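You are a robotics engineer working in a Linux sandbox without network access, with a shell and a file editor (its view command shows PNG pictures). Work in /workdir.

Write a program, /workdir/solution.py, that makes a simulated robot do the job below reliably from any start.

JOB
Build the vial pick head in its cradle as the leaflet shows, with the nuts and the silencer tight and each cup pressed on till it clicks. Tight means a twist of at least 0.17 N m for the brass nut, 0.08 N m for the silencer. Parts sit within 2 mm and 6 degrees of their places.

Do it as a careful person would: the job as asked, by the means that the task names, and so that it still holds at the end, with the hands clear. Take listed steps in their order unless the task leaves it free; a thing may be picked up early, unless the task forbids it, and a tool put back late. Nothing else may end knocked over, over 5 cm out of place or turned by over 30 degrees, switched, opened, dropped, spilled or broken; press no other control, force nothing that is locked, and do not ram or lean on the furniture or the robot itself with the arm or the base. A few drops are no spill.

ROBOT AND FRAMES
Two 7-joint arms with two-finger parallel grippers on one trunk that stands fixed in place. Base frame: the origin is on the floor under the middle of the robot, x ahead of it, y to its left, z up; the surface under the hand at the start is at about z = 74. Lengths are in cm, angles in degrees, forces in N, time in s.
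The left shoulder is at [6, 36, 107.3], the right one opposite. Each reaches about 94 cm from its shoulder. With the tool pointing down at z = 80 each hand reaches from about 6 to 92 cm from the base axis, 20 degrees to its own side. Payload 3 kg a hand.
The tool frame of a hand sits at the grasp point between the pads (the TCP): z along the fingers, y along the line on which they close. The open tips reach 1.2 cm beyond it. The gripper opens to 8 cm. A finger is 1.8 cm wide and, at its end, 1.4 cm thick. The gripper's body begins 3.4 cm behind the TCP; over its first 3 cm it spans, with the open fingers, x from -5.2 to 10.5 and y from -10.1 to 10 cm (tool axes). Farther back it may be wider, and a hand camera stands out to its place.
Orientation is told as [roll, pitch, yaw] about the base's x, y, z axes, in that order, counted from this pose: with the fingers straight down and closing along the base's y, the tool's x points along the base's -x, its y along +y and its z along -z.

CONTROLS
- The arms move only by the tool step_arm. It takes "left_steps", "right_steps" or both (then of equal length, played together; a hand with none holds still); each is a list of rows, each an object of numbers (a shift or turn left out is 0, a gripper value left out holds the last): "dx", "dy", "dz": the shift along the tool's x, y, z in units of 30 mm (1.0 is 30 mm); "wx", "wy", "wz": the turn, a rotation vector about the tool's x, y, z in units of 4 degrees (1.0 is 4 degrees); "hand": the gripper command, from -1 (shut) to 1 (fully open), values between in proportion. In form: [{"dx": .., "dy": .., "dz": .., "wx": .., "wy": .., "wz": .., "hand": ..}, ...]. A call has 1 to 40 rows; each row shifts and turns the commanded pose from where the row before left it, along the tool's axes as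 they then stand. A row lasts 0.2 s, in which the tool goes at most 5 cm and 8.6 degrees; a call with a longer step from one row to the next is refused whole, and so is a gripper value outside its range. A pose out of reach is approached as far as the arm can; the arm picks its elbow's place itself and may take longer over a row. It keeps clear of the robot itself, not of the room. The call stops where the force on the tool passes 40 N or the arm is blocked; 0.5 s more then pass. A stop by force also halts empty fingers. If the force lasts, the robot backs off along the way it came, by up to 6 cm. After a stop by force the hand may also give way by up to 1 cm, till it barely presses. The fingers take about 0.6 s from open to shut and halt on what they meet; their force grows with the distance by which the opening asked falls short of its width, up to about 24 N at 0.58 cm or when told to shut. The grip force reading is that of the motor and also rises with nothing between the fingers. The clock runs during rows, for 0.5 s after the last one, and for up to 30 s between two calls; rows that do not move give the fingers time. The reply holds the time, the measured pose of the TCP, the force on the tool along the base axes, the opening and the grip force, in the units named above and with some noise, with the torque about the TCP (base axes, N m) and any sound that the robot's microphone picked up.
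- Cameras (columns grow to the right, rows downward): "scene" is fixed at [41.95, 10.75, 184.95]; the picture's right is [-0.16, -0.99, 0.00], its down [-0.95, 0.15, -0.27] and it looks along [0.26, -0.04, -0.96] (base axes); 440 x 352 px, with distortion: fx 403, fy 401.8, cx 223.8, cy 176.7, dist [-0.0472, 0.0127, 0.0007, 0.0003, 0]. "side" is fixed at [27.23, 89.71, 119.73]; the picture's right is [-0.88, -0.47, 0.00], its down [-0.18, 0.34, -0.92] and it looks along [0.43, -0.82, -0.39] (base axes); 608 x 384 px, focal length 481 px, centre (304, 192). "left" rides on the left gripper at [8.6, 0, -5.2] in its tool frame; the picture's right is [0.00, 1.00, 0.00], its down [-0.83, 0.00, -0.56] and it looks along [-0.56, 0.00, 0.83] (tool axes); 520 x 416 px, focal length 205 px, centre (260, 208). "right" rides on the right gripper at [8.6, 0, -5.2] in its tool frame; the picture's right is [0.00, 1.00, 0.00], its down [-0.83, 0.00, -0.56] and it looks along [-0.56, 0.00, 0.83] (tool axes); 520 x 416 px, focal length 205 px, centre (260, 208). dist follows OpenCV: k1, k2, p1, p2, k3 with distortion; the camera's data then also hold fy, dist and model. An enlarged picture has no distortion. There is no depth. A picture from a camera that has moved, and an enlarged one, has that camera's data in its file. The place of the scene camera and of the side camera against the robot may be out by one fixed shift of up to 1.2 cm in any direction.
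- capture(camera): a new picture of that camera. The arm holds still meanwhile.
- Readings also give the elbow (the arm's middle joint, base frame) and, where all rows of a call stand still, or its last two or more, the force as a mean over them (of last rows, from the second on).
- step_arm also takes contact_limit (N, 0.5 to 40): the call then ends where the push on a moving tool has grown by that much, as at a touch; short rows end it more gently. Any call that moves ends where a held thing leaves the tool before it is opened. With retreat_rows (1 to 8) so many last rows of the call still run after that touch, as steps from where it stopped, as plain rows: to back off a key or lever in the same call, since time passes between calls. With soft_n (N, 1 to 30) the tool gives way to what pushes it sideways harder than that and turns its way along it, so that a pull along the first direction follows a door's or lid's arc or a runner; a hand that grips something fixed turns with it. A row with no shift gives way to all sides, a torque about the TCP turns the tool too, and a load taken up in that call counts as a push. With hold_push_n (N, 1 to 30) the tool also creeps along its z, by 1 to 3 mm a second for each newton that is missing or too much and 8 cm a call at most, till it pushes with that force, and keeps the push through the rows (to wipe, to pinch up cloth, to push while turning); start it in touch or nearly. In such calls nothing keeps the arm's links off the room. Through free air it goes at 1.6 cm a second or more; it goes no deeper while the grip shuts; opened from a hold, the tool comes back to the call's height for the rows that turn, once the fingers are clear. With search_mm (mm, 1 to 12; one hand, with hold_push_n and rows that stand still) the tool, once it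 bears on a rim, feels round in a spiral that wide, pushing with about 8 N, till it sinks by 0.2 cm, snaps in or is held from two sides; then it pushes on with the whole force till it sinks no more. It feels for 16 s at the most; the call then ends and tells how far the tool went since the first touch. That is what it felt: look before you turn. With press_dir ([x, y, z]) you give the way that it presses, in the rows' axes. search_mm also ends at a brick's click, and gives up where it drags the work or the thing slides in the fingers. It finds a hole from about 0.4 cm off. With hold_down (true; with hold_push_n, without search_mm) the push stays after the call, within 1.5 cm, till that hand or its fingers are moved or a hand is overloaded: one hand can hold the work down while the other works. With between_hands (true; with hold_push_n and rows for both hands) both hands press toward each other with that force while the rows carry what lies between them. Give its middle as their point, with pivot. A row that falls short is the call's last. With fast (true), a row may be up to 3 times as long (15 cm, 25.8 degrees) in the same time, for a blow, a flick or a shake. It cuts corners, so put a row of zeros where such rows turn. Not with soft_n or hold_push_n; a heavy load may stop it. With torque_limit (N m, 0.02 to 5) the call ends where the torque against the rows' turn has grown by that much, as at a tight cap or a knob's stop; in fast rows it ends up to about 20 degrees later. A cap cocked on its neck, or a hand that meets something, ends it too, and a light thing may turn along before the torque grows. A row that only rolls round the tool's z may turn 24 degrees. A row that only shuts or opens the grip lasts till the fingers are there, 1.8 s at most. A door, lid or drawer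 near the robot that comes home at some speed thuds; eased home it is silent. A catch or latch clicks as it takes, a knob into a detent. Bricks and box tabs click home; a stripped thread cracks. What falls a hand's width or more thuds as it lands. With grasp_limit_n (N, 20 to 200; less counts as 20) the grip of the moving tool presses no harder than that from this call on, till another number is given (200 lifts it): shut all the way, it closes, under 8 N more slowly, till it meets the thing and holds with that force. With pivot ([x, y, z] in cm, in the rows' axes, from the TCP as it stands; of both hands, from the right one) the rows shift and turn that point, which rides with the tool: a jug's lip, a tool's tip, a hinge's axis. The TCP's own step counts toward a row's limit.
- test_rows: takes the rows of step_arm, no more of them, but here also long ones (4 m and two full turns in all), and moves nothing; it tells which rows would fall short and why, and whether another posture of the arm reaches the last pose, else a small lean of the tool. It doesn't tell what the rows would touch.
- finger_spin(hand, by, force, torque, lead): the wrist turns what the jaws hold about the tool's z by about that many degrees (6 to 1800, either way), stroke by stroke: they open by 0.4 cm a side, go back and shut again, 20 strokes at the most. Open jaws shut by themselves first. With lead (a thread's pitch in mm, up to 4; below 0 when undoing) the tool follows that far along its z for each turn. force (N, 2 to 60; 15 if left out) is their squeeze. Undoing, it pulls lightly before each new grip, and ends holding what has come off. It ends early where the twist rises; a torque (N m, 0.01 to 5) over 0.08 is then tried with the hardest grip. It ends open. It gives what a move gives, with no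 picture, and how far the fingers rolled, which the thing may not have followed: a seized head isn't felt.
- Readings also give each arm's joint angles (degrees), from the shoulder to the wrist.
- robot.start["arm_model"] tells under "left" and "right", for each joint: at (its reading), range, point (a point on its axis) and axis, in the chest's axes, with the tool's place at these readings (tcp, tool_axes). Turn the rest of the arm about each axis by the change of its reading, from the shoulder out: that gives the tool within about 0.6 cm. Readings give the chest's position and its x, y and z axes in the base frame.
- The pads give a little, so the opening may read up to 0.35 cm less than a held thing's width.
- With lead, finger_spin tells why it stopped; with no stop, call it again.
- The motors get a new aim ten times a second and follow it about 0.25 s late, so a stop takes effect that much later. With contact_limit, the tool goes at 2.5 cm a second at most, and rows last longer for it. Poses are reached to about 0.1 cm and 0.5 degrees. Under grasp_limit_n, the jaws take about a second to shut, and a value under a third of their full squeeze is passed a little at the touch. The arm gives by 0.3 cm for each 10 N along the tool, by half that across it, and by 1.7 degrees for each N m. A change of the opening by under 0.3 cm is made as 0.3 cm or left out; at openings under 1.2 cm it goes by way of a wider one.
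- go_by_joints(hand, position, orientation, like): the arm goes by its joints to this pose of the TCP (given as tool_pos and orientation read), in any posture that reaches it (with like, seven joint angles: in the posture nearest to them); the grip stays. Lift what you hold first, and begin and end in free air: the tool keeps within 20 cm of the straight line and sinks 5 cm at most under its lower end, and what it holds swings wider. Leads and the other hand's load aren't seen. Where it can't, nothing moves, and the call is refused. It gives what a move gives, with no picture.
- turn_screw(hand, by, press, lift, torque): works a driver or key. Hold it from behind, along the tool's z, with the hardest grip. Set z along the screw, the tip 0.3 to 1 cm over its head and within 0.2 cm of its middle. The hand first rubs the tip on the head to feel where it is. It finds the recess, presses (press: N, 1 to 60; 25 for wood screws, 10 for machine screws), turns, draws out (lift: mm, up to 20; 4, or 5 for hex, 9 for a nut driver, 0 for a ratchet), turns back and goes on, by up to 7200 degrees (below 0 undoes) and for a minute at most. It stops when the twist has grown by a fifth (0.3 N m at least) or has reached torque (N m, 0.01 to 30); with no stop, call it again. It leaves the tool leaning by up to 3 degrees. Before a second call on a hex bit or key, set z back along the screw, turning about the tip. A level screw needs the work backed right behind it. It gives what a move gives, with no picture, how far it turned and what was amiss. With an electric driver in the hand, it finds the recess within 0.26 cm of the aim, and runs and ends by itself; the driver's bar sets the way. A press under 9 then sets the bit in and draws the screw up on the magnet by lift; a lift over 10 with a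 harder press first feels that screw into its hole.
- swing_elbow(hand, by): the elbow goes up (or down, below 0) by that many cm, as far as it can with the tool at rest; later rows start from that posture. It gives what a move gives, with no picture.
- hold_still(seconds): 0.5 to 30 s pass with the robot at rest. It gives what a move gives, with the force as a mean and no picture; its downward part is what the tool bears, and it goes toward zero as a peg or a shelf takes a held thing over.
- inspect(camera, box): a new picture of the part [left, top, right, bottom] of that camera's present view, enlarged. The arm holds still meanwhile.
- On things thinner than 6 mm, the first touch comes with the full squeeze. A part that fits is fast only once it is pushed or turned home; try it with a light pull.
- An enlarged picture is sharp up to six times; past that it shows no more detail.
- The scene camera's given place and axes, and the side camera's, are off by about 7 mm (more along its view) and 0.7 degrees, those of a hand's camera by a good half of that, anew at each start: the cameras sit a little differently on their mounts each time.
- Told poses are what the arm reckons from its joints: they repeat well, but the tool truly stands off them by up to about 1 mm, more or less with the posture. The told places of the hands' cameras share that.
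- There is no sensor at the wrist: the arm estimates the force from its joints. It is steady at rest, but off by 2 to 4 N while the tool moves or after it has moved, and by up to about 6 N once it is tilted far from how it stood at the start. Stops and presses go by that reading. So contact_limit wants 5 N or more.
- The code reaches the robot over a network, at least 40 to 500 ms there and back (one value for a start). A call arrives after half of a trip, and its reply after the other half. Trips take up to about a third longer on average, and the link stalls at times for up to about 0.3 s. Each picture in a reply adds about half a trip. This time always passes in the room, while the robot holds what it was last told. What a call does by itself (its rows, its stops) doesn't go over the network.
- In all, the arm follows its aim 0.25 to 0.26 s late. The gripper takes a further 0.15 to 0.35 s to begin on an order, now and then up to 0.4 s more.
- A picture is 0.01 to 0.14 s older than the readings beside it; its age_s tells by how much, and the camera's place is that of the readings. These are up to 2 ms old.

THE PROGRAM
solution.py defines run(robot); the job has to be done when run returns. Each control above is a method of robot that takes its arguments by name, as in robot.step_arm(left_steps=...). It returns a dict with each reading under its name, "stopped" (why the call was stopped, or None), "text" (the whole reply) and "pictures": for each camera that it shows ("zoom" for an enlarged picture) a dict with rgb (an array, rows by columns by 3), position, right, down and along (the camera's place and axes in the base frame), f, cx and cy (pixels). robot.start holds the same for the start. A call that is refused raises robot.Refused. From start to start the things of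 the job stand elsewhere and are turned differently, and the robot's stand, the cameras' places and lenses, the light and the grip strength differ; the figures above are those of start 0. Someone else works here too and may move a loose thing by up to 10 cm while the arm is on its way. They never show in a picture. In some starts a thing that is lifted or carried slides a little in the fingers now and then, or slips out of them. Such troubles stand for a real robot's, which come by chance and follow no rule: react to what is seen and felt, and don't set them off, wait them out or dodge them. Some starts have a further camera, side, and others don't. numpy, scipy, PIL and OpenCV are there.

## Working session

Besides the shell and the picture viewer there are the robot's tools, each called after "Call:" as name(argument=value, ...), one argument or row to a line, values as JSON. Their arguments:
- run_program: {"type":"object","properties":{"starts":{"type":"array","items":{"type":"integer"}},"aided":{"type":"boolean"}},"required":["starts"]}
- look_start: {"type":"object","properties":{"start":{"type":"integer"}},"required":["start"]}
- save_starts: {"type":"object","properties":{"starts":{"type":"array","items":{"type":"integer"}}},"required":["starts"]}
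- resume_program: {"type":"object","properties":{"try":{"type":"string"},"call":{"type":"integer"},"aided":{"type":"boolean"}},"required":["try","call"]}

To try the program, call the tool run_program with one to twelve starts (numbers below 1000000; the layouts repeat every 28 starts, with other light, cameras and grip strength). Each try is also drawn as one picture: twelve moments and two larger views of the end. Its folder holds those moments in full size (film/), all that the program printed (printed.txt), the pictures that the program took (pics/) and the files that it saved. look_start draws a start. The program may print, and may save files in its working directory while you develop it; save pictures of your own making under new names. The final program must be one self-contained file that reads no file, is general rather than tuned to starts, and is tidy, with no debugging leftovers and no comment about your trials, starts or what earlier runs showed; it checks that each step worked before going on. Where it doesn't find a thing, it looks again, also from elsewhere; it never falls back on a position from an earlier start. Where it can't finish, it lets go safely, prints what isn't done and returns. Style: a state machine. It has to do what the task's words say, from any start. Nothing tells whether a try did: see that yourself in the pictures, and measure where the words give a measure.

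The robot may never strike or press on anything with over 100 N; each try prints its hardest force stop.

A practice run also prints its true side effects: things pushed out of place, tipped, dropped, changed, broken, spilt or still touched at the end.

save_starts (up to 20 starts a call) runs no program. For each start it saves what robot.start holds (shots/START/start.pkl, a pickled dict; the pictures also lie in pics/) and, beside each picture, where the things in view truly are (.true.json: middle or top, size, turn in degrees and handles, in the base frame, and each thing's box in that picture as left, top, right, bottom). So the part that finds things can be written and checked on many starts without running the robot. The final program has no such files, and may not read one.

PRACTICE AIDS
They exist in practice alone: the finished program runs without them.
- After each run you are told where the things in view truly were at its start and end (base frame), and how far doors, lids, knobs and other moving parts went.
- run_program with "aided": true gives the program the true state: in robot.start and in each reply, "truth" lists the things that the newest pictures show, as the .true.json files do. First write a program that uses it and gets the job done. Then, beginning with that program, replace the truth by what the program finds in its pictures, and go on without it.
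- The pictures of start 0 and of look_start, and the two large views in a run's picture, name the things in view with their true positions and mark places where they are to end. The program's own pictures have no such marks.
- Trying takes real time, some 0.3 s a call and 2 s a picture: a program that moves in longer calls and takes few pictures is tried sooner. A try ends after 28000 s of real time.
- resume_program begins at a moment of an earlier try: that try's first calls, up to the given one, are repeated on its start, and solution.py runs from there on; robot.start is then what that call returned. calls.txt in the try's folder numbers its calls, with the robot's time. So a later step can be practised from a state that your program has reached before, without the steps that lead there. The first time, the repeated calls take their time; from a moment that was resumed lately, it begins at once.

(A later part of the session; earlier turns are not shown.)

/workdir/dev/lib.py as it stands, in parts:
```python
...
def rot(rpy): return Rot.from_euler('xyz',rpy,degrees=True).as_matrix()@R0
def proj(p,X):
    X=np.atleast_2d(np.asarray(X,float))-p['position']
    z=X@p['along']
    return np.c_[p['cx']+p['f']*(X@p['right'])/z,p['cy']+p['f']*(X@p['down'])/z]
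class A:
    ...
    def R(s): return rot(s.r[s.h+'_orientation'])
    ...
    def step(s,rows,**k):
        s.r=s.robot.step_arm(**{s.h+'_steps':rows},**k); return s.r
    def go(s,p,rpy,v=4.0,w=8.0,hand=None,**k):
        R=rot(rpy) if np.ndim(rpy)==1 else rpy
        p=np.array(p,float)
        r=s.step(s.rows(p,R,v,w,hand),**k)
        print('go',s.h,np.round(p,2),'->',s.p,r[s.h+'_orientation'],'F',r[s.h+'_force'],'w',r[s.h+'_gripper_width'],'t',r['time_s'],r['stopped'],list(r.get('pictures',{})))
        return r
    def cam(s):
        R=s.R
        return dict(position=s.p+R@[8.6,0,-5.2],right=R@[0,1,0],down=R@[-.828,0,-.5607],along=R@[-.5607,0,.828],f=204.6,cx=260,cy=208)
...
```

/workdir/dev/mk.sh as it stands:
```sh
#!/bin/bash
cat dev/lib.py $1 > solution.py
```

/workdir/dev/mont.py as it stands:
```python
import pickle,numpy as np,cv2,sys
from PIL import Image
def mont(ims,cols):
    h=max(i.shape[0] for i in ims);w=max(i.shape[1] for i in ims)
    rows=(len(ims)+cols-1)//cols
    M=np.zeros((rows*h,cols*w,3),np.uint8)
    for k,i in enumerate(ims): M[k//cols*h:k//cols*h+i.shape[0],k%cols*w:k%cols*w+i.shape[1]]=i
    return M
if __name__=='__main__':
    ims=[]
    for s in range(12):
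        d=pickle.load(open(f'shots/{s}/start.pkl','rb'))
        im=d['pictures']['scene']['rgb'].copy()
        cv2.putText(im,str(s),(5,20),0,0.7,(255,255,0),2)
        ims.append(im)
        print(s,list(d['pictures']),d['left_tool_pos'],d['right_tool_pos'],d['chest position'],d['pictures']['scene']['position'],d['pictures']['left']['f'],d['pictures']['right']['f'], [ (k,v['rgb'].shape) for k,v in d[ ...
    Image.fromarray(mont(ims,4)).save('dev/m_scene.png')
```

View /workdir/dev/m.png

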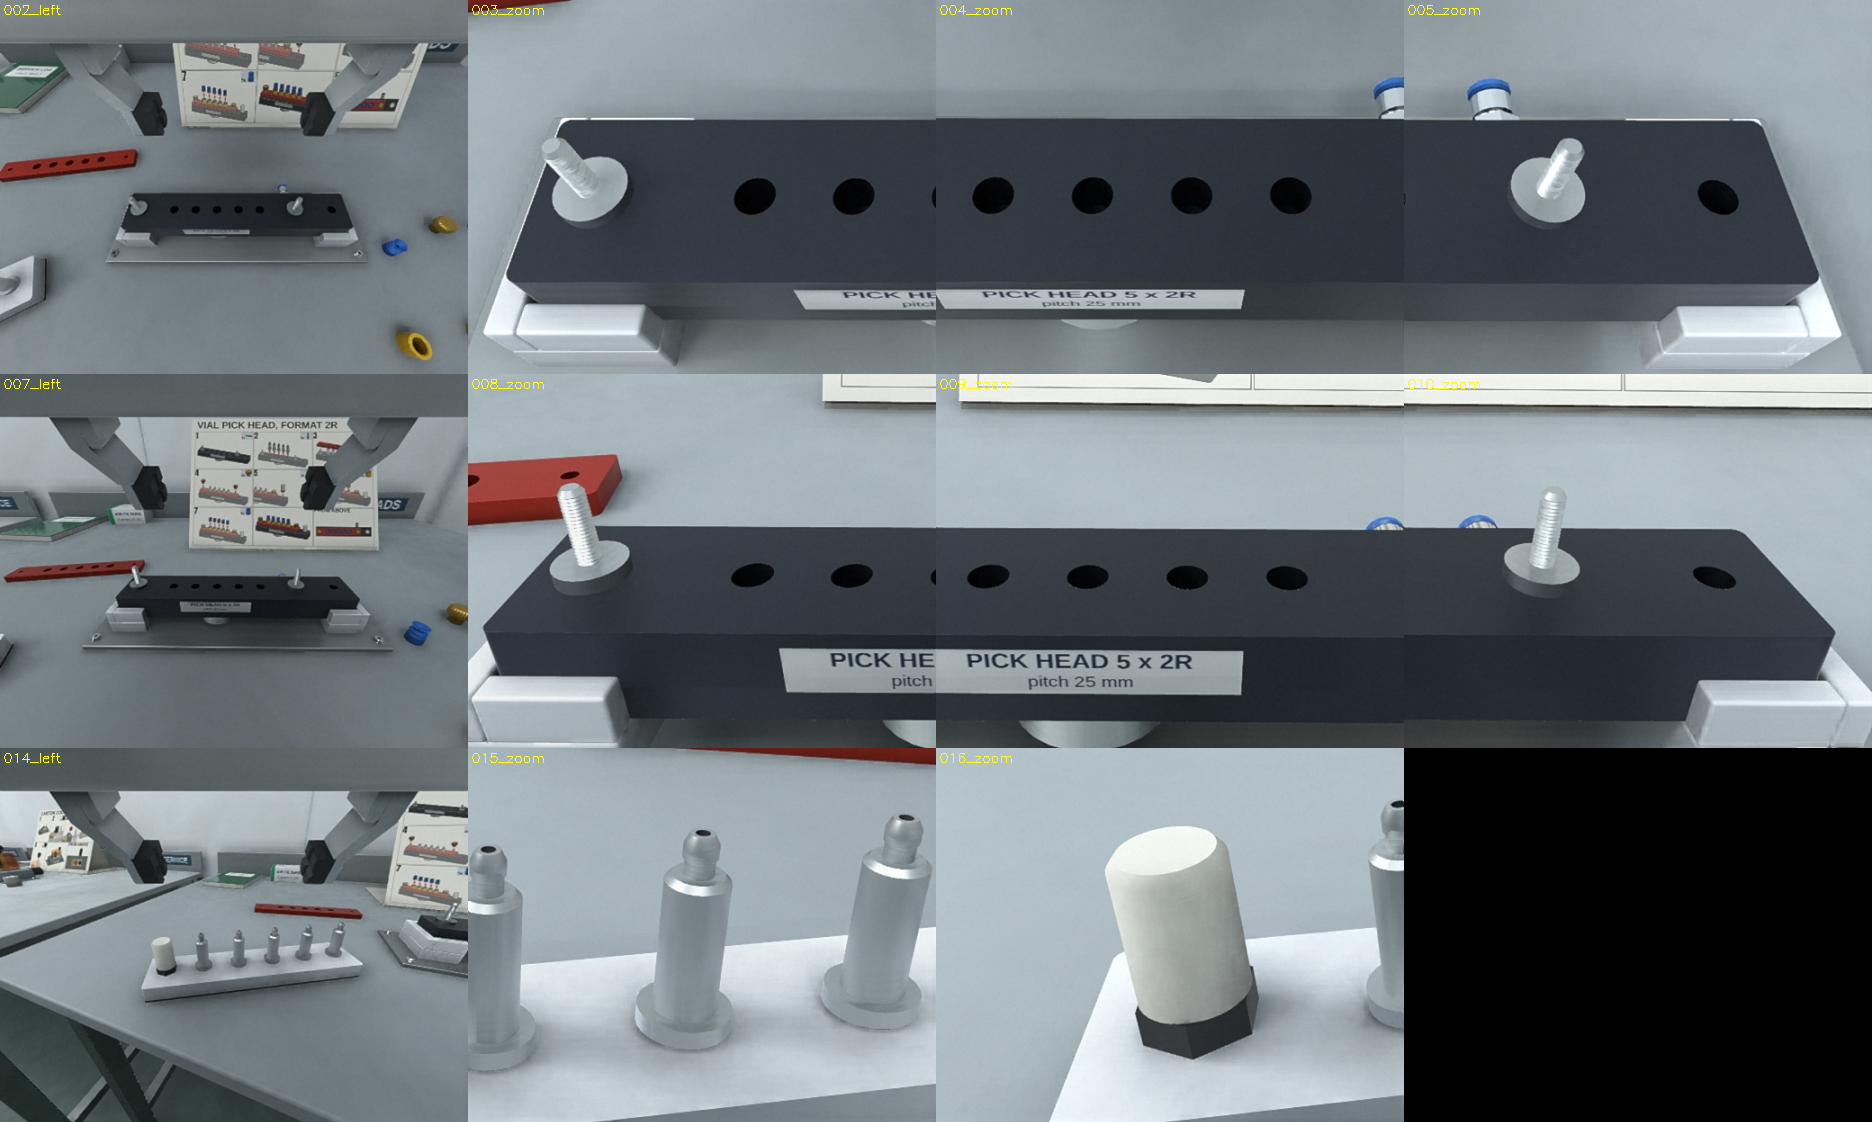

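View /workdir/dev/m2.png

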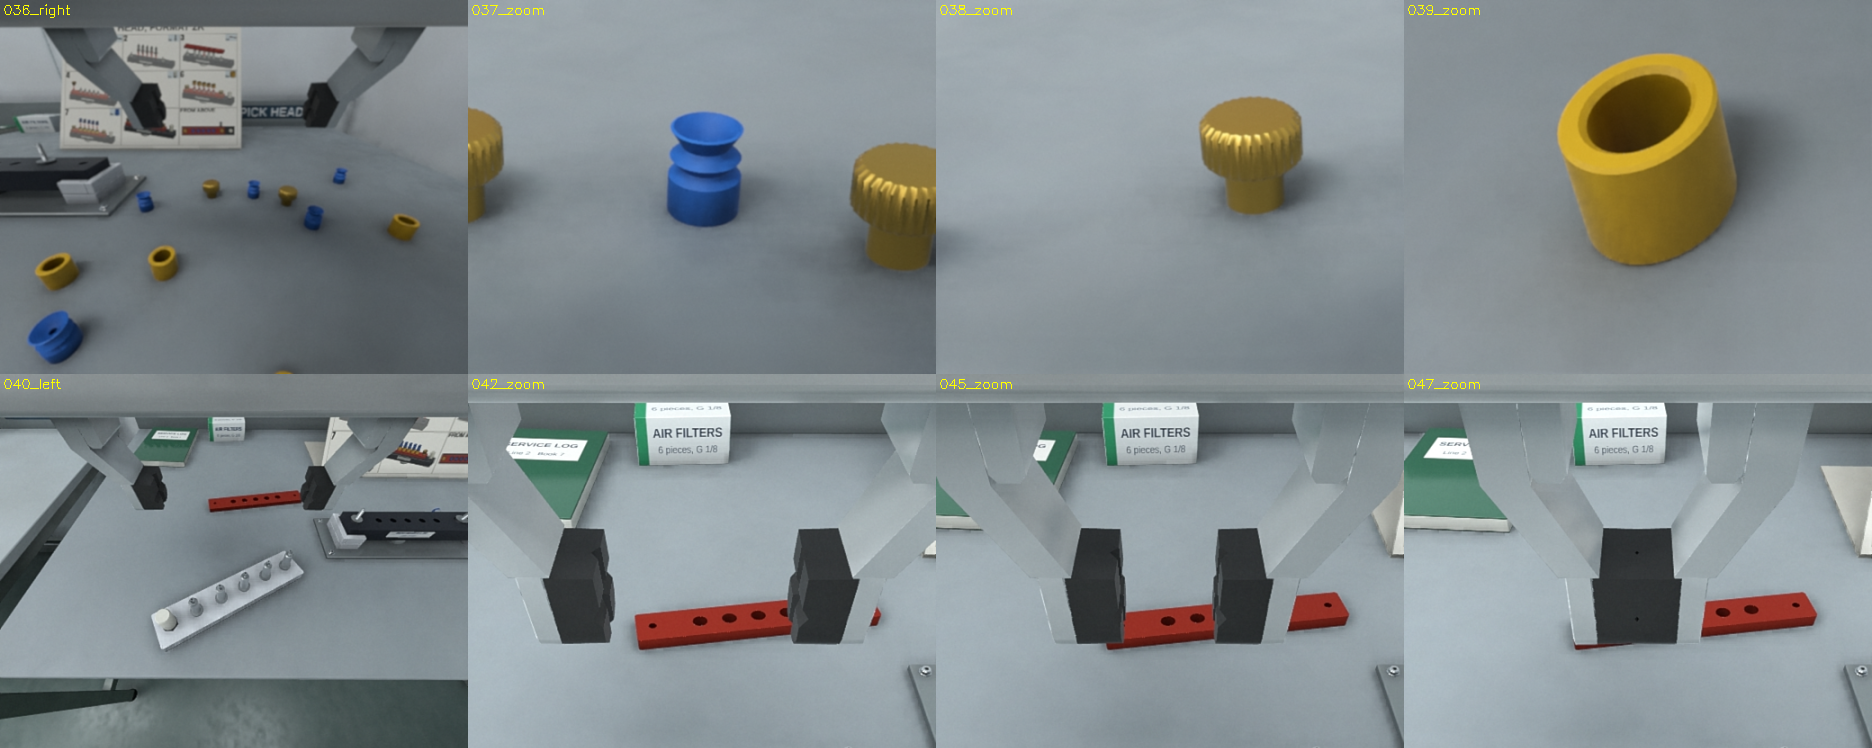

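```bash
cd /workdir; cat > dev/t1.py <<'E'
import pickle,numpy as np,cv2,json,glob,sys
sys.path.insert(0,'dev')
from mont import mont
from lib import *
from PIL import Image
np.set_printoptions(precision=3,suppress=True,linewidth=200)
ims=[]
for s in range(14):
    d=pickle.load(open(f'shots/{s}/start.pkl','rb'))
    for h in('left','right'):
        p=d['pictures'][h];R=rot(d[h+'_orientation']);t=np.array(d[h+'_tool_pos'])
        m=d['arm_model'][h]
        print(s,h,R.T@(p['position']-t),R.T@p['along'],R.T@p['right'],p['f'],p.get('dist'))
        if s<8: ims.append(cv2.resize(p['rgb'][250:400,120:400],None,fx=1.6,fy=1.6))
Image.fromarray(mont(ims,4)).save('dev/m.png')
im=np.array(Image.open('runs/005_start0/pics/042_zoom.png').convert('RGB'))[::-1,::-1]
im2=np.array(Image.open('runs/005_start0/pics/047_zoom.png').convert('RGB'))[::-1,::-1]
g=lambda im:(255*(im/255.)**0.55).astype(np.uint8)
Image.fromarray(mont([cv2.resize(g(i[120:330,60:480]),None,fx=2.2,fy=2.2,interpolation=cv2.INTER_CUBIC) for i in(im,im2)],2)).save('dev/m2.png')
E
python3 dev/t1.py
```

```text
0 left [ 8.559 -0.025 -5.095] [-0.562 -0.001  0.827] [-0.001  1.    -0.   ] 204.6 None
0 right [ 8.66 -0.04 -5.2 ] [-0.562 -0.001  0.827] [-0.002  1.    -0.   ] 204.6 None
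1 left [ 8.6   -0.005 -5.07 ] [-0.562  0.     0.827] [-0.  1. -0.] 204.6 None
1 right [ 8.7  -0.02 -5.17] [-0.562  0.     0.827] [-0.001  1.    -0.001] 204.6 None
2 left [ 8.67 -0.04 -5.07] [-0.563 -0.001  0.826] [-0.001  1.     0.001] 204.6 None
2 right [ 8.66  0.05 -5.2 ] [-0.564 -0.001  0.826] [-0.001  1.     0.001] 204.6 None
3 left [ 8.63  0.05 -5.06] [-0.563  0.001  0.827] [-0.     1.    -0.001] 204.6 None
3 right [ 8.6   -0.041 -5.18 ] [-0.563  0.001  0.826] [-0.001  1.    -0.001] 204.6 None
4 left [ 8.67  -0.009 -5.09 ] [-0.562 -0.001  0.827] [-0.001  1.     0.001] 204.6 None
4 right [ 8.64  0.06 -5.18] [-0.562 -0.001  0.827] [-0.     1.     0.001] 204.6 None
5 left [ 8.66  0.05 -5.11] [-0.563  0.     0.827] [0.001 1.    0.   ] 204.6 None
5 right [ 8.63  0.01 -5.17] [-0.563  0.     0.826] [0.001 1.    0.   ] 204.6 None
6 left [ 8.65   0.035 -5.06 ] [-0.562 -0.     0.827] [-0.001  1.    -0.   ] 204.6 None
6 right [ 8.559  0.005 -5.195] [-0.561 -0.001  0.828] [-0.002  1.    -0.   ] 204.6 None
7 left [ 8.66  0.03 -5.09] [-0.563  0.     0.826] [0.001 1.    0.   ] 204.6 None
7 right [ 8.59  0.01 -5.22] [-0.562  0.     0.827] [0.001 1.    0.001] 204.6 None
8 left [ 8.64  -0.029 -5.14 ] [-0.561  0.001  0.828] [-0.001  1.    -0.002] 204.6 None
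8 right [ 8.66  0.03 -5.22] [-0.562  0.001  0.827] [-0.001  1.    -0.002] 204.6 None
9 left [ 8.58 -0.02 -5.12] [-0.563 -0.001  0.827] [0.    1.    0.001] 204.6 None
9 right [ 8.649 -0.07  -5.185] [-0.563 -0.001  0.827] [-0.     1.     0.001] 204.6 None
10 left [ 8.6   -0.015 -5.09 ] [-0.562  0.002  0.827] [ 0.002  1.    -0.001] 204.6 None
10 right [ 8.63  -0.065 -5.18 ] [-0.563  0.002  0.827] [ 0.003  1.    -0.001] 204.6 None
11 left [ 8.58 -0.02 -5.14] [-0.561 -0.001  0.828] [0.    1.    0.001] 204.6 None
11 right [ 8.681 -0.06  -5.195] [-0.561 -0.002  0.828] [-0.001  1.     0.001] 204.6 None
12 left [ 8.62  0.01 -5.1 ] [-0.563  0.001  0.827] [-0.     1.    -0.002] 204.6 None
12 right [ 8.65  -0.055 -5.18 ] [-0.563  0.001  0.827] [ 0.     1.    -0.001] 204.6 None
13 left [ 8.66  0.02 -5.12] [-0.563  0.     0.826] [-0.001  1.    -0.001] 204.6 None
13 right [ 8.591 -0.005 -5.205] [-0.563  0.001  0.827] [ 0.     1.    -0.002] 204.6 None
```

View /workdir/dev/m.png

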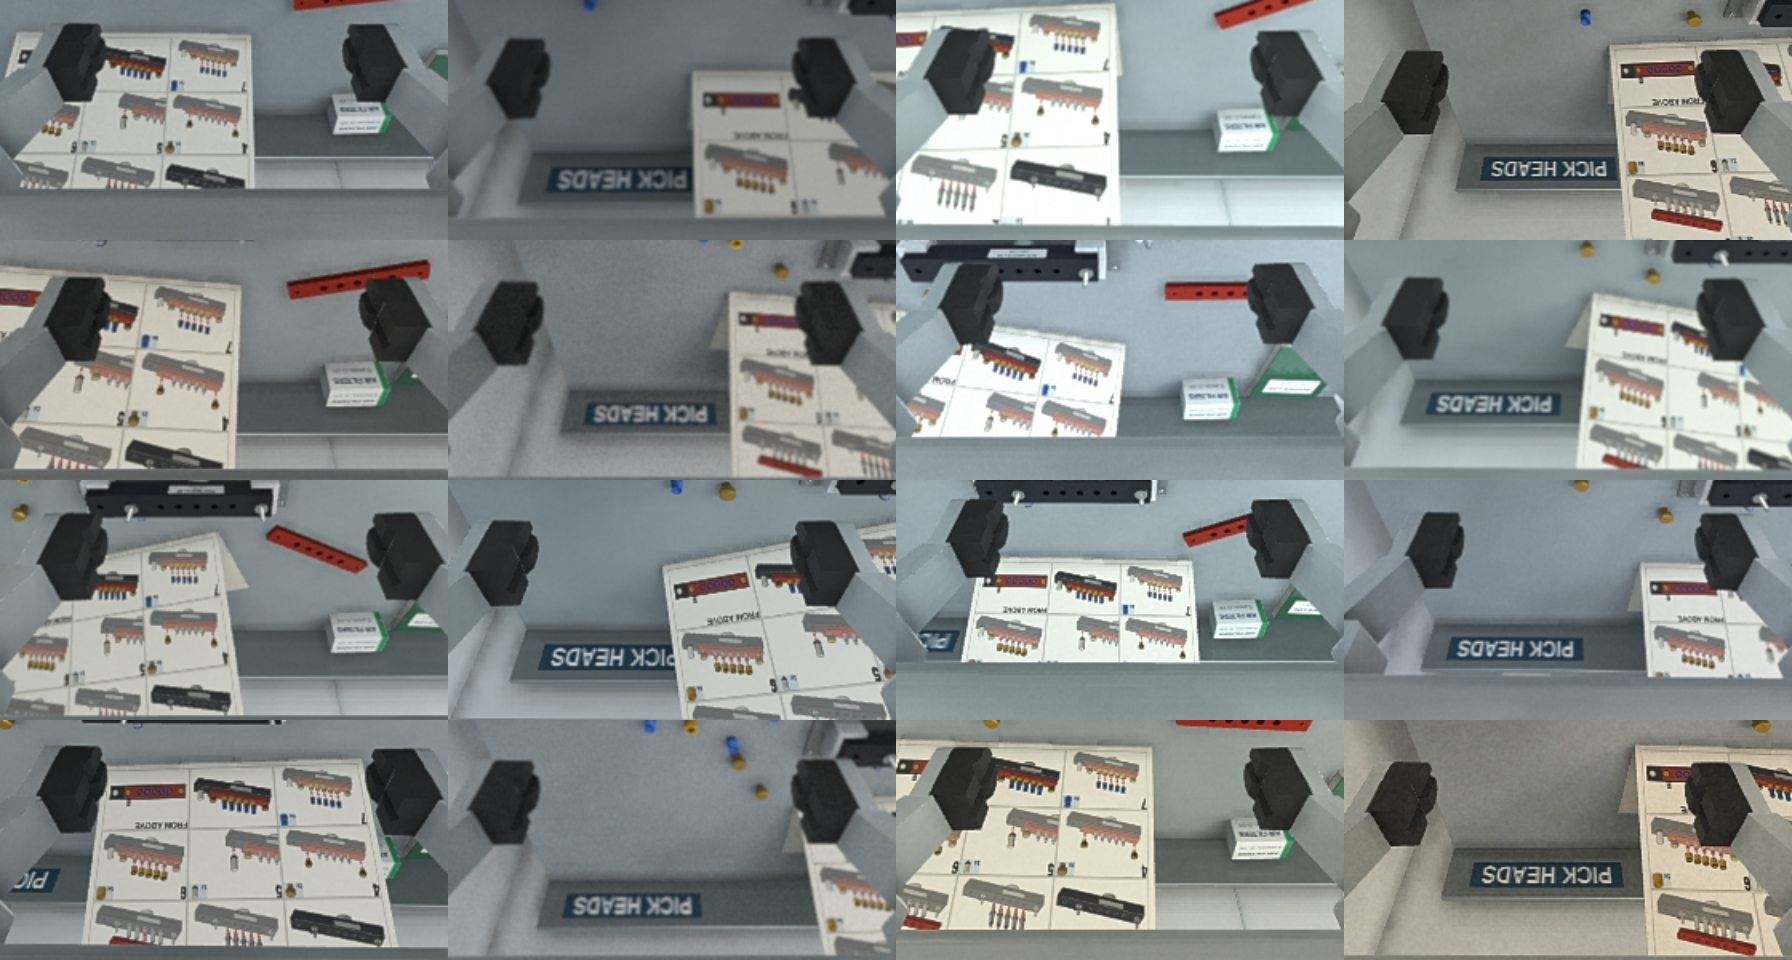

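View /workdir/dev/m2.png

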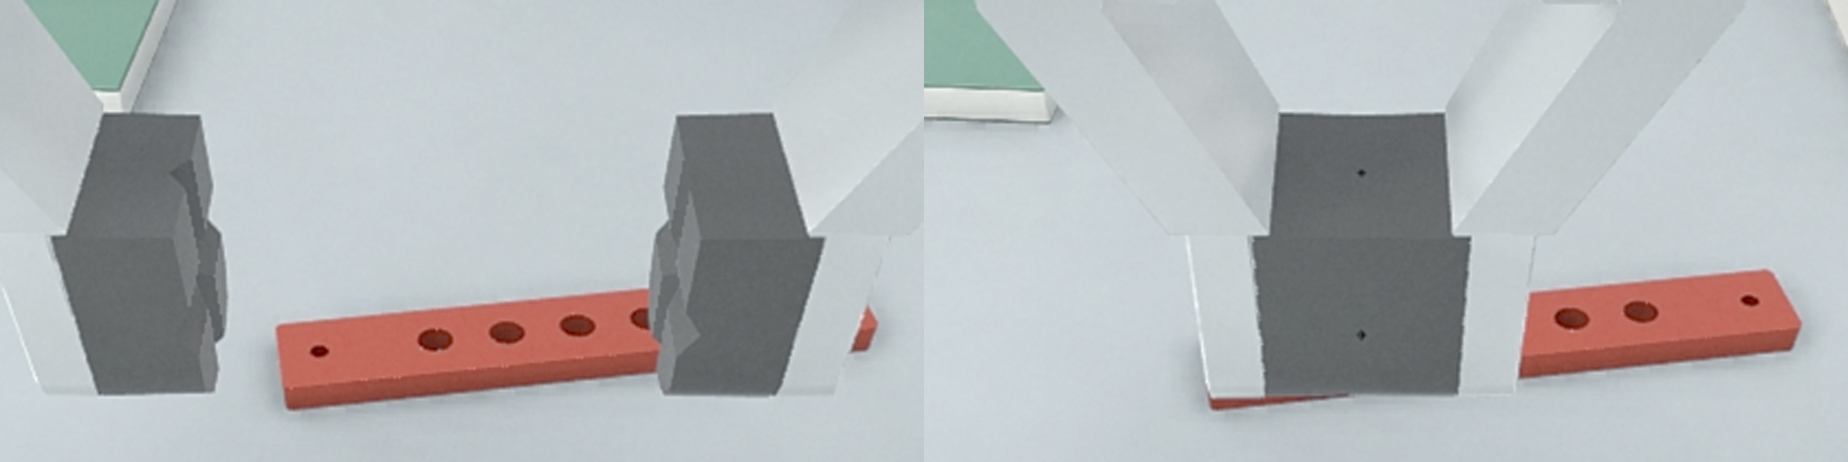

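```bash
cd /workdir; cat > dev/e3.py <<'E'
LOG=[]
def log(tag,a,r,cam='zoom'):
    LOG.append(dict(tag=tag,hand=a.h,pic=r['pictures'][cam],read={k:v for k,v in r.items() if k not in('pictures','truth')},last={k:v for k,v in a.r.items() if k not in('pictures','truth')}))
def holes(a,tag):
    c=a.cam();u=proj(c,[[77+dx,y,79] for dx in(-2.5,2.5) for y in(17,-5.5)])
    lo=np.maximum(u.min(0),0);hi=np.minimum(u.max(0),[520,416])
    log(tag,a,a.robot.inspect(camera=a.h,box=[int(lo[0]),int(lo[1]),int(hi[0]),int(hi[1])]))
def fingers(a):
    for h in (1,0,-0.9):
        a.step([dict(hand=h)])
        log('fing',a,a.robot.inspect(camera=a.h,box=[135,230,385,416] if h==1 else [180,250,340,378]))
    a.step([dict(hand=1)])
def run(robot):
    L=A(robot,'left');Rr=A(robot,'right')
    Rr.go([55,-30,100],[0,0,0])
    for p,o in [([76,8,99],[0,0,0]),([76,8,90],[0,0,0]),([76,8,90],[0,0,45]),([76,8,90],[0,0,90]),([76,8,90],[0,0,-45]),([76,8,90],[0,0,-90]),([76,8,90],[0,0,0]),([70,13,90],[0,0,0]),([70,3,88],[0,0,0]),([76,8,88],[0,-25,0]),([72,8,90],[0,15,0])]:
        L.go(p,o); holes(L,'holes')
    L.go([66,20,95],[0,25,0]); fingers(L)
    L.go([60,45,98],[0,0,0])
    r=robot.capture(camera='scene'); log('scene',L,r,'scene')
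    Rr.r=L.r
    for p,o in [([72,0,99],[0,0,0]),([72,0,90],[0,0,0]),([72,0,90],[0,0,45]),([72,0,90],[0,0,90]),([72,0,90],[0,0,135]),([72,0,90],[0,0,45]),([66,5,90],[0,0,45]),([74,-6,88],[0,0,45]),([74,6,88],[0,-25,25])]:
        Rr.go(p,o); holes(Rr,'holes')
    Rr.go([68,-20,95],[0,25,0]); fingers(Rr)
    Rr.go([76,-15,96],[0,0,0])
    r=robot.capture(camera='right'); log('survey',Rr,r,'right')
    pickle.dump(LOG,open('log.pkl','wb'))
E
sed -i "s/^        print('go'.*$/        if r['stopped']: print('go',s.h,np.round(p,2),'->',s.p,r['stopped'])/" dev/lib.py
dev/mk.sh dev/e3.py
```

```text
(no output)
```

Call:
run_program(
  starts=[0,4,7,8],
  aided=true,
)

```text
start 0: the program ran to its end; ended at 58 s after 61 calls; force stops 0; side effects: none; picture: runs/006_start0/film.png
truly, at the start (base frame, cm): red keeper plate middle [87.4, 37.2, 74.5], turned -81.0 degrees; cup stem middle [61.9, 47.0, 77.1], turned -61.0 degrees; yellow spacer middle [57.8, 1.9, 74.9], turned -126.0 degrees; cup stem middle [63.8, 43.7, 77.1], turned -61.0 degrees; yellow spacer middle [64.5, -7.2, 74.9], turned -118.0 degrees; cup stem middle [65.7, 40.4, 77.1], turned -61.0 degrees; yellow spacer middle [65.2, -14.7, 74.9], turned -87.0 degrees; cup stem middle [67.5, 37.1, 77.1], turned -61.0 degrees; yellow spacer middle [57.8, -22.2, 74.9], turned -114.0 degrees; cup stem middle [69.4, 33.8, 77.1], turned -61.0 degrees; yellow spacer middle [69.1, -36.1, 74.9], turned -56.0 degrees; silencer middle [60.1, 50.4, 77.1], turned -61.0 degrees; suction cup middle [73.6, -9.7, 75.0], turned -113.0 degrees; suction cup middle [60.4, -10.6, 75.0], turned -126.0 degrees; suction cup middle [76.4, -22.6, 75.0], turned -68.0 degrees; suction cup middle [70.5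, -28.1, 75.0], turned -74.0 degrees
truly, at the end (base frame, cm): red keeper plate middle [87.4, 37.2, 74.5], turned -81.0 degrees; cup stem middle [61.9, 47.0, 77.1], turned -61.0 degrees; yellow spacer middle [57.8, 1.9, 74.9], turned -126.0 degrees; cup stem middle [63.8, 43.7, 77.1], turned -61.0 degrees; yellow spacer middle [64.5, -7.2, 74.9], turned -118.0 degrees; cup stem middle [65.7, 40.4, 77.1], turned -61.0 degrees; yellow spacer middle [65.2, -14.7, 74.9], turned -87.0 degrees; cup stem middle [67.5, 37.1, 77.1], turned -61.0 degrees; yellow spacer middle [57.8, -22.2, 74.9], turned -114.0 degrees; cup stem middle [69.4, 33.8, 77.1], turned -61.0 degrees; yellow spacer middle [69.1, -36.1, 74.9], turned -56.0 degrees; silencer middle [60.1, 50.4, 77.1], turned -61.0 degrees; suction cup middle [73.6, -9.7, 75.0], turned -113.0 degrees; suction cup middle [60.4, -10.6, 75.0], turned -126.0 degrees; suction cup middle [76.4, -22.6, 75.0], turned -68.0 degrees; suction cup middle [70.5, -28.1, 75.0], turned -74.0 degrees

start 4: the program ran to its end; ended at 86 s after 61 calls; force stops 0; side effects: none; picture: runs/006_start4/film.png
truly, at the start (base frame, cm): red keeper plate middle [93.8, 32.6, 74.5], turned -121.0 degrees; cup stem middle [61.8, 36.0, 77.1], turned -79.0 degrees; yellow spacer middle [74.3, -12.8, 74.9], turned -74.0 degrees; cup stem middle [62.5, 32.3, 77.1], turned -79.0 degrees; yellow spacer middle [62.0, -7.9, 74.9], turned -118.0 degrees; cup stem middle [63.2, 28.5, 77.1], turned -79.0 degrees; yellow spacer middle [63.6, -12.6, 74.9], turned -118.0 degrees; cup stem middle [64.0, 24.8, 77.1], turned -79.0 degrees; yellow spacer middle [75.3, -25.4, 74.9], turned -100.0 degrees; cup stem middle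 [64.7, 21.1, 77.1], turned -79.0 degrees; yellow spacer middle [64.5, -34.1, 74.9], turned -83.0 degrees; silencer middle [61.0, 39.7, 77.1], turned -79.0 degrees; suction cup middle [63.3, -1.2, 75.0], turned -88.0 degrees; suction cup middle [68.6, -8.9, 75.0], turned -62.0 degrees; suction cup middle [81.3, -23.0, 75.0], turned -78.0 degrees; suction cup middle [64.9, -17.1, 75.0], turned -89.0 degrees
truly, at the end (base frame, cm): red keeper plate middle [93.8, 32.6, 74.5], turned -121.0 degrees; cup stem middle [61.8, 36.0, 77.1], turned -79.0 degrees; yellow spacer middle [74.3, -12.8, 74.9], turned -74.0 degrees; cup stem middle [62.5, 32.3, 77.1], turned -79.0 degrees; yellow spacer middle [62.0, -7.9, 74.9], turned -118.0 degrees; cup stem middle [63.2, 28.5, 77.1], turned -79.0 degrees; yellow spacer middle [63.6, -12.6, 74.9], turned -118.0 degrees; cup stem middle [64.0, 24.8, 77.1], turned -79.0 degrees; yellow spacer middle [75.3, -25.4, 74.9], turned -100.0 degrees; cup stem middle [64.7, 21.1, 77.1], turned -79.0 degrees; yellow spacer middle [64.5, -34.1, 74.9], turned -83.0 degrees; silencer middle [61.0, 39.7, 77.1], turned -79.0 degrees; suction cup middle [63.3, -1.2, 75.0], turned -88.0 degrees; suction cup middle [68.6, -8.9, 75.0], turned -62.0 degrees; suction cup middle [81.3, -23.0, 75.0], turned -78.0 degrees; suction cup middle [64.9, -17.1, 75.0], turned -89.0 degrees

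start 7: the program ran to its end; ended at 72 s after 61 calls; force stops 0; side effects: none; picture: runs/006_start7/film.png
truly, at the start (base frame, cm): red keeper plate middle [88.5, 35.2, 74.5], turned -94.0 degrees; cup stem middle [61.9, 40.2, 77.1], turned -90.0 degrees; yellow spacer middle [57.4, -1.5, 74.9], turned -122.0 degrees; cup stem middle [61.9, 36.4, 77.1], turned -90.0 degrees; yellow spacer middle [75.7, -14.6, 74.9], turned -113.0 degrees; cup stem middle [61.9, 32.6, 77.1], turned -90.0 degrees; yellow spacer middle [63.3, -21.3, 74.9], turned -94.0 degrees; cup stem middle [62.0, 28.8, 77.1], turned -90.0 degrees; yellow spacer middle [58.9, -19.7, 74.9], turned -80.0 degrees; cup stem middle [62.0, 25.0, 77.1], turned -90.0 degrees; yellow spacer middle [57.8, -24.1, 74.9], turned -66.0 degrees; silencer middle [61.9, 44.0, 77.1], turned -90.0 degrees; suction cup middle [62.0, -13.2, 75.0], turned -64.0 degrees; suction cup middle [65.7, -12.0, 75.0], turned -105.0 degrees; suction cup middle [69.9, -13.3, 75.0], turned -67.0 degrees; suction cup middle [74.5, -24.3, 75.0], turned -69.0 degrees
truly, at the end (base frame, cm): red keeper plate middle [88.5, 35.2, 74.5], turned -94.0 degrees; cup stem middle [61.9, 40.2, 77.1], turned -90.0 degrees; yellow spacer middle [57.4, -1.5, 74.9], turned -122.0 degrees; cup stem middle [61.9, 36.4, 77.1], turned -90.0 degrees; yellow spacer middle [75.7, -14.6, 74.9], turned -113.0 degrees; cup stem middle [61.9, 32.6, 77.1], turned -90.0 degrees; yellow spacer middle [63.3, -21.3, 74.9], turned -94.0 degrees; cup stem middle [62.0, 28.8, 77.1], turned -90.0 degrees; yellow spacer middle [58.9, -19.7, 74.9], turned -80.0 degrees; cup stem middle [62.0, 25.0, 77.1], turned -90.0 degrees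; yellow spacer middle [57.8, -24.1, 74.9], turned -66.0 degrees; silencer middle [61.9, 44.0, 77.1], turned -90.0 degrees; suction cup middle [62.0, -13.2, 75.0], turned -64.0 degrees; suction cup middle [65.7, -12.0, 75.0], turned -105.0 degrees; suction cup middle [69.9, -13.3, 75.0], turned -67.0 degrees; suction cup middle [74.5, -24.3, 75.0], turned -69.0 degrees

start 8: the program ran to its end; ended at 67 s after 61 calls; force stops 0; side effects: none; picture: runs/006_start8/film.png
truly, at the start (base frame, cm): red keeper plate middle [80.7, 43.1, 74.5], turned -76.0 degrees; cup stem middle [63.1, 44.2, 77.1], turned -55.0 degrees; yellow spacer middle [65.7, -1.7, 74.9], turned -83.0 degrees; cup stem middle [65.3, 41.1, 77.1], turned -55.0 degrees; yellow spacer middle [58.5, -5.3, 74.9], turned -91.0 degrees; cup stem middle [67.5, 38.0, 77.1], turned -55.0 degrees; yellow spacer middle [61.6, -14.7, 74.9], turned -107.0 degrees; cup stem middle [69.7, 34.9, 77.1], turned -55.0 degrees; yellow spacer middle [61.1, -19.6, 74.9], turned -77.0 degrees; cup stem middle [71.9, 31.8, 77.1], turned -55.0 degrees; yellow spacer middle [60.7, -27.9, 74.9], turned -118.0 degrees; silencer middle [60.9, 47.3, 77.1], turned -55.0 degrees; suction cup middle [60.1, -10.4, 75.0], turned -117.0 degrees; suction cup middle [80.7, -13.7, 75.0], turned -54.0 degrees; suction cup middle [69.8, -18.1, 75.0], turned -122.0 degrees; suction cup middle [69.1, -26.4, 75.0], turned -102.0 degrees
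truly, at the end (base frame, cm): red keeper plate middle [80.7, 43.1, 74.5], turned -76.0 degrees; cup stem middle [63.1, 44.2, 77.1], turned -55.0 degrees; yellow spacer middle [65.7, -1.7, 74.9], turned -83.0 degrees; cup stem middle [65.3, 41.1, 77.1], turned -55.0 degrees; yellow spacer middle [58.5, -5.3, 74.9], turned -91.0 degrees; cup stem middle [67.5, 38.0, 77.1], turned -55.0 degrees; yellow spacer middle [61.6, -14.7, 74.9], turned -107.0 degrees; cup stem middle [69.7, 34.9, 77.1], turned -55.0 degrees; yellow spacer middle [61.1, -19.6, 74.9], turned -77.0 degrees; cup stem middle [71.9, 31.8, 77.1], turned -55.0 degrees; yellow spacer middle [60.7, -27.9, 74.9], turned -118.0 degrees; silencer middle [60.9, 47.3, 77.1], turned -55.0 degrees; suction cup middle [60.1, -10.4, 75.0], turned -117.0 degrees; suction cup middle [80.7, -13.7, 75.0], turned -54.0 degrees; suction cup middle [69.8, -18.1, 75.0], turned -122.0 degrees; suction cup middle [69.1, -26.4, 75.0], turned -102.0 degrees
```

```bash
cd /workdir; ls runs runs/006*
```

```text
runs:
002_start1
003_start0
004_start0
005_start0
006_start0
006_start4
006_start7
006_start8

runs/006_start0:
calls.txt
film
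film.png
log.pkl
pics
printed.txt
solution.py

runs/006_start4:
calls.txt
film
film.png
log.pkl
pics
printed.txt
solution.py

runs/006_start7:
calls.txt
film
film.png
log.pkl
pics
printed.txt
solution.py

runs/006_start8:
calls.txt
film
film.png
log.pkl
pics
printed.txt
solution.py
```

```bash
cd /workdir; cat > dev/t2.py <<'E'
import pickle,numpy as np,cv2,sys
sys.path.insert(0,'dev')
from mont import mont
from lib import *
from PIL import Image
np.set_printoptions(precision=3,suppress=True,linewidth=200)
L=pickle.load(open('runs/006_start4/log.pkl','rb'))
print(L[0]['read'].keys(), L[0]['read']['text'])
ims=[]
for e in L:
    if e['tag'] in('scene',):continue
    h=e['hand'];d=e['last'];p=e['pic'];R=rot(d[h+'_orientation']);t=np.array(d[h+'_tool_pos'])
    print(h,t,d[h+'_orientation'],R.T@(p['position']-t),R.T@p['along'],p['f'],p['cx'],p['cy'],d['time_s'],d[h+'_joint angles'])
    ims.append(cv2.resize(p['rgb'],None,fx=.55,fy=.55,interpolation=cv2.INTER_AREA))
Image.fromarray(mont(ims,7)).save('dev/m.png')
E
python3 dev/t2.py
```

```text
dict_keys(['stopped', 'text', '2.81 times; it has an f, cx and cy of its own']) 2.81 times; it has an f, cx and cy of its own
left [76.01  8.06 99.08] [0.0, 0.1, -0.1] [ 8.719 -0.015 -5.045] [-0.564 -0.002  0.826] 575.1 314.8 348.5 3.8 [18.6, 43.3, 4.9, 66.1, -3.5, 70.8, 23.2]
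left [76.    7.94 89.97] [-0.1, 0.0, 0.0] [ 8.71  -0.009 -5.1  ] [-0.562 -0.001  0.827] 401.5 310.0 236.5 6.0 [18.7, 48.3, 4.6, 71.0, -3.8, 60.8, 23.6]
left [76.01  8.04 89.97] [0.0, -0.2, 45.4] [ 8.693  0.089 -5.13 ] [-0.561 -0.002  0.828] 371.7 353.6 332.4 8.9 [24.1, 48.2, -3.4, 71.2, 2.7, 60.7, 65.9]
left [75.89  7.94 90.05] [0.0, 0.0, 89.7] [ 8.65   0.005 -5.11 ] [-0.562 -0.001  0.827] 332.5 297.4 338.0 11.8 [29.2, 48.6, -10.8, 71.1, 9.2, 61.2, 107.2]
left [76.04  8.1  90.03] [0.1, -0.1, -45.2] [ 8.632 -0.05  -5.105] [-0.563  0.001  0.826] 465.1 243.0 268.2 16.7 [13.7, 48.7, 11.9, 71.0, -10.2, 61.1, -18.7]
left [76.04  8.05 90.06] [-0.2, 0.3, -89.9] [ 8.597 -0.093 -5.105] [-0.564  0.002  0.826] 390.5 231.4 276.7 19.6 [9.0, 50.0, 19.1, 70.3, -16.6, 62.6, -60.4]
left [76.02  7.93 90.03] [-0.5, -0.1, 0.5] [ 8.671  0.051 -5.096] [-0.562 -0.003  0.827] 401.5 308.1 238.4 23.5 [19.0, 48.1, 4.0, 71.3, -2.9, 60.4, 23.6]
left [69.96 13.05 89.98] [0.1, 0.1, -0.2] [ 8.598 -0.131 -5.075] [-0.562 -0.001  0.827] 481.4 430.6 126.8 26.3 [16.4, 33.9, 3.9, 96.1, -2.9, 50.2, 21.2]
left [70.07  2.92 87.92] [0.1, 0.1, -0.3] [ 8.709 -0.017 -5.105] [-0.562 -0.001  0.827] 439.7 195.5 104.9 28.6 [23.7, 43.1, 4.7, 83.5, -4.1, 53.8, 29.3]
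left [75.88  8.05 88.18] [0.1, -25.0, 0.0] [ 8.724 -0.001 -5.072] [-0.561 -0.     0.828] 292.3 314.3 274.4 31.7 [27.5, 40.6, -6.3, 95.9, -15.8, 21.4, 37.2]
left [72.04  8.03 89.91] [-0.4, 14.8, -0.3] [ 8.676 -0.053 -5.082] [-0.56   0.001  0.828] 468.7 311.5 93.5 34.6 [17.2, 51.2, 6.8, 64.0, 0.5, 78.7, 21.8]
left [65.89 19.89 95.07] [0.5, 25.1, 0.3] [ 8.606 -0.016 -5.123] [-0.562 -0.001  0.827] 425.6 260.0 -16.6 38.2 [8.9, 35.1, 5.8, 83.5, 2.4, 86.0, 13.9]
left [65.91 19.99 95.08] [0.5, 25.1, 0.3] [ 8.607 -0.026 -5.101] [-0.562 -0.001  0.827] 665.0 260.0 -136.5 40.4 [8.8, 35.1, 5.7, 83.5, 2.4, 86.0, 13.8]
left [65.91 19.99 95.08] [0.5, 25.1, 0.3] [ 8.607 -0.016 -5.101] [-0.562 -0.001  0.827] 665.0 260.0 -136.5 42.6 [8.8, 35.1, 5.7, 83.5, 2.4, 86.0, 13.8]
right [72.    0.04 98.98] [-0.1, 0.1, -0.1] [ 8.689  0.036 -5.175] [-0.563  0.002  0.826] 625.9 128.5 275.3 50.7 [23.2, 43.2, 8.4, 66.7, -6.1, 70.7, 31.5]
right [72.05 -0.03 90.11] [0.0, -0.1, 0.0] [ 8.631  0.02  -5.175] [-0.561 -0.001  0.828] 456.6 127.2 167.8 53.0 [23.2, 47.9, 7.8, 71.7, -6.6, 60.7, 31.7]
right [71.98  0.02 89.93] [-0.1, 0.1, 45.1] [ 8.622  0.048 -5.175] [-0.562 -0.002  0.827] 591.1 288.9 141.6 55.7 [18.3, 48.8, 15.2, 71.7, -13.1, 61.2, -10.3]
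right [72.01  0.05 89.96] [0.2, -0.2, 90.2] [ 8.612  0.038 -5.22 ] [-0.562 -0.001  0.827] 478.2 403.7 210.3 58.5 [13.4, 50.2, 22.6, 71.2, -19.1, 62.3, -52.8]
right [71.93 -0.04 90.03] [0.1, 0.0, 134.8] [ 8.634  0.    -5.2  ] [-0.562 -0.001  0.827] 413.2 396.3 304.9 61.2 [9.1, 51.6, 29.3, 71.2, -25.4, 63.6, -94.5]
right [72.07  0.06 90.05] [0.1, -0.2, 44.6] [ 8.637 -0.037 -5.21 ] [-0.561  0.001  0.828] 591.1 286.0 145.9 65.3 [19.0, 48.6, 14.1, 71.7, -11.9, 61.0, -10.4]
right [65.96  4.8  89.94] [-0.2, -0.1, 45.3] [ 8.532  0.111 -5.255] [-0.562 -0.     0.827] 542.8 469.6 131.1 67.3 [22.8, 43.0, 15.1, 82.0, -12.5, 56.5, -4.4]
right [73.98 -5.83 88.02] [0.0, -0.2, 45.4] [ 8.637 -0.01  -5.21 ] [-0.561 -0.004  0.828] 648.8 130.0 33.6 69.7 [14.4, 48.2, 13.2, 75.5, -11.6, 57.5, -15.8]
right [74.12  5.89 87.99] [-0.1, -25.1, 24.4] [ 8.672  0.045 -5.167] [-0.561  0.003  0.828] 323.4 341.4 291.8 72.4 [26.8, 48.4, 5.8, 82.8, -16.2, 24.7, 18.6]
right [ 68.15 -19.93  95.02] [0.0, 25.3, 0.3] [ 8.657  0.079 -5.21 ] [-0.562 -0.002  0.827] 425.6 260.0 -16.6 76.7 [7.5, 40.0, 7.4, 75.5, 1.2, 89.4, 13.7]
right [ 68.15 -19.93  95.03] [0.0, 25.3, 0.3] [ 8.652  0.079 -5.201] [-0.562 -0.002  0.827] 665.0 260.0 -136.5 78.9 [7.5, 39.9, 7.4, 75.5, 1.2, 89.4, 13.7]
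right [ 68.15 -19.93  95.03] [0.0, 25.3, 0.3] [ 8.652  0.079 -5.201] [-0.562 -0.002  0.827] 665.0 260.0 -136.5 81.2 [7.5, 39.9, 7.4, 75.5, 1.2, 89.4, 13.7]
right [ 76.02 -15.01  96.01] [0.0, 0.4, 0.0] [ 8.666  0.04  -5.17 ] [-0.564 -0.001  0.826] 204.6 260.0 208.0 85.5 [12.4, 39.4, 5.9, 77.3, -4.1, 63.9, 18.8]
```

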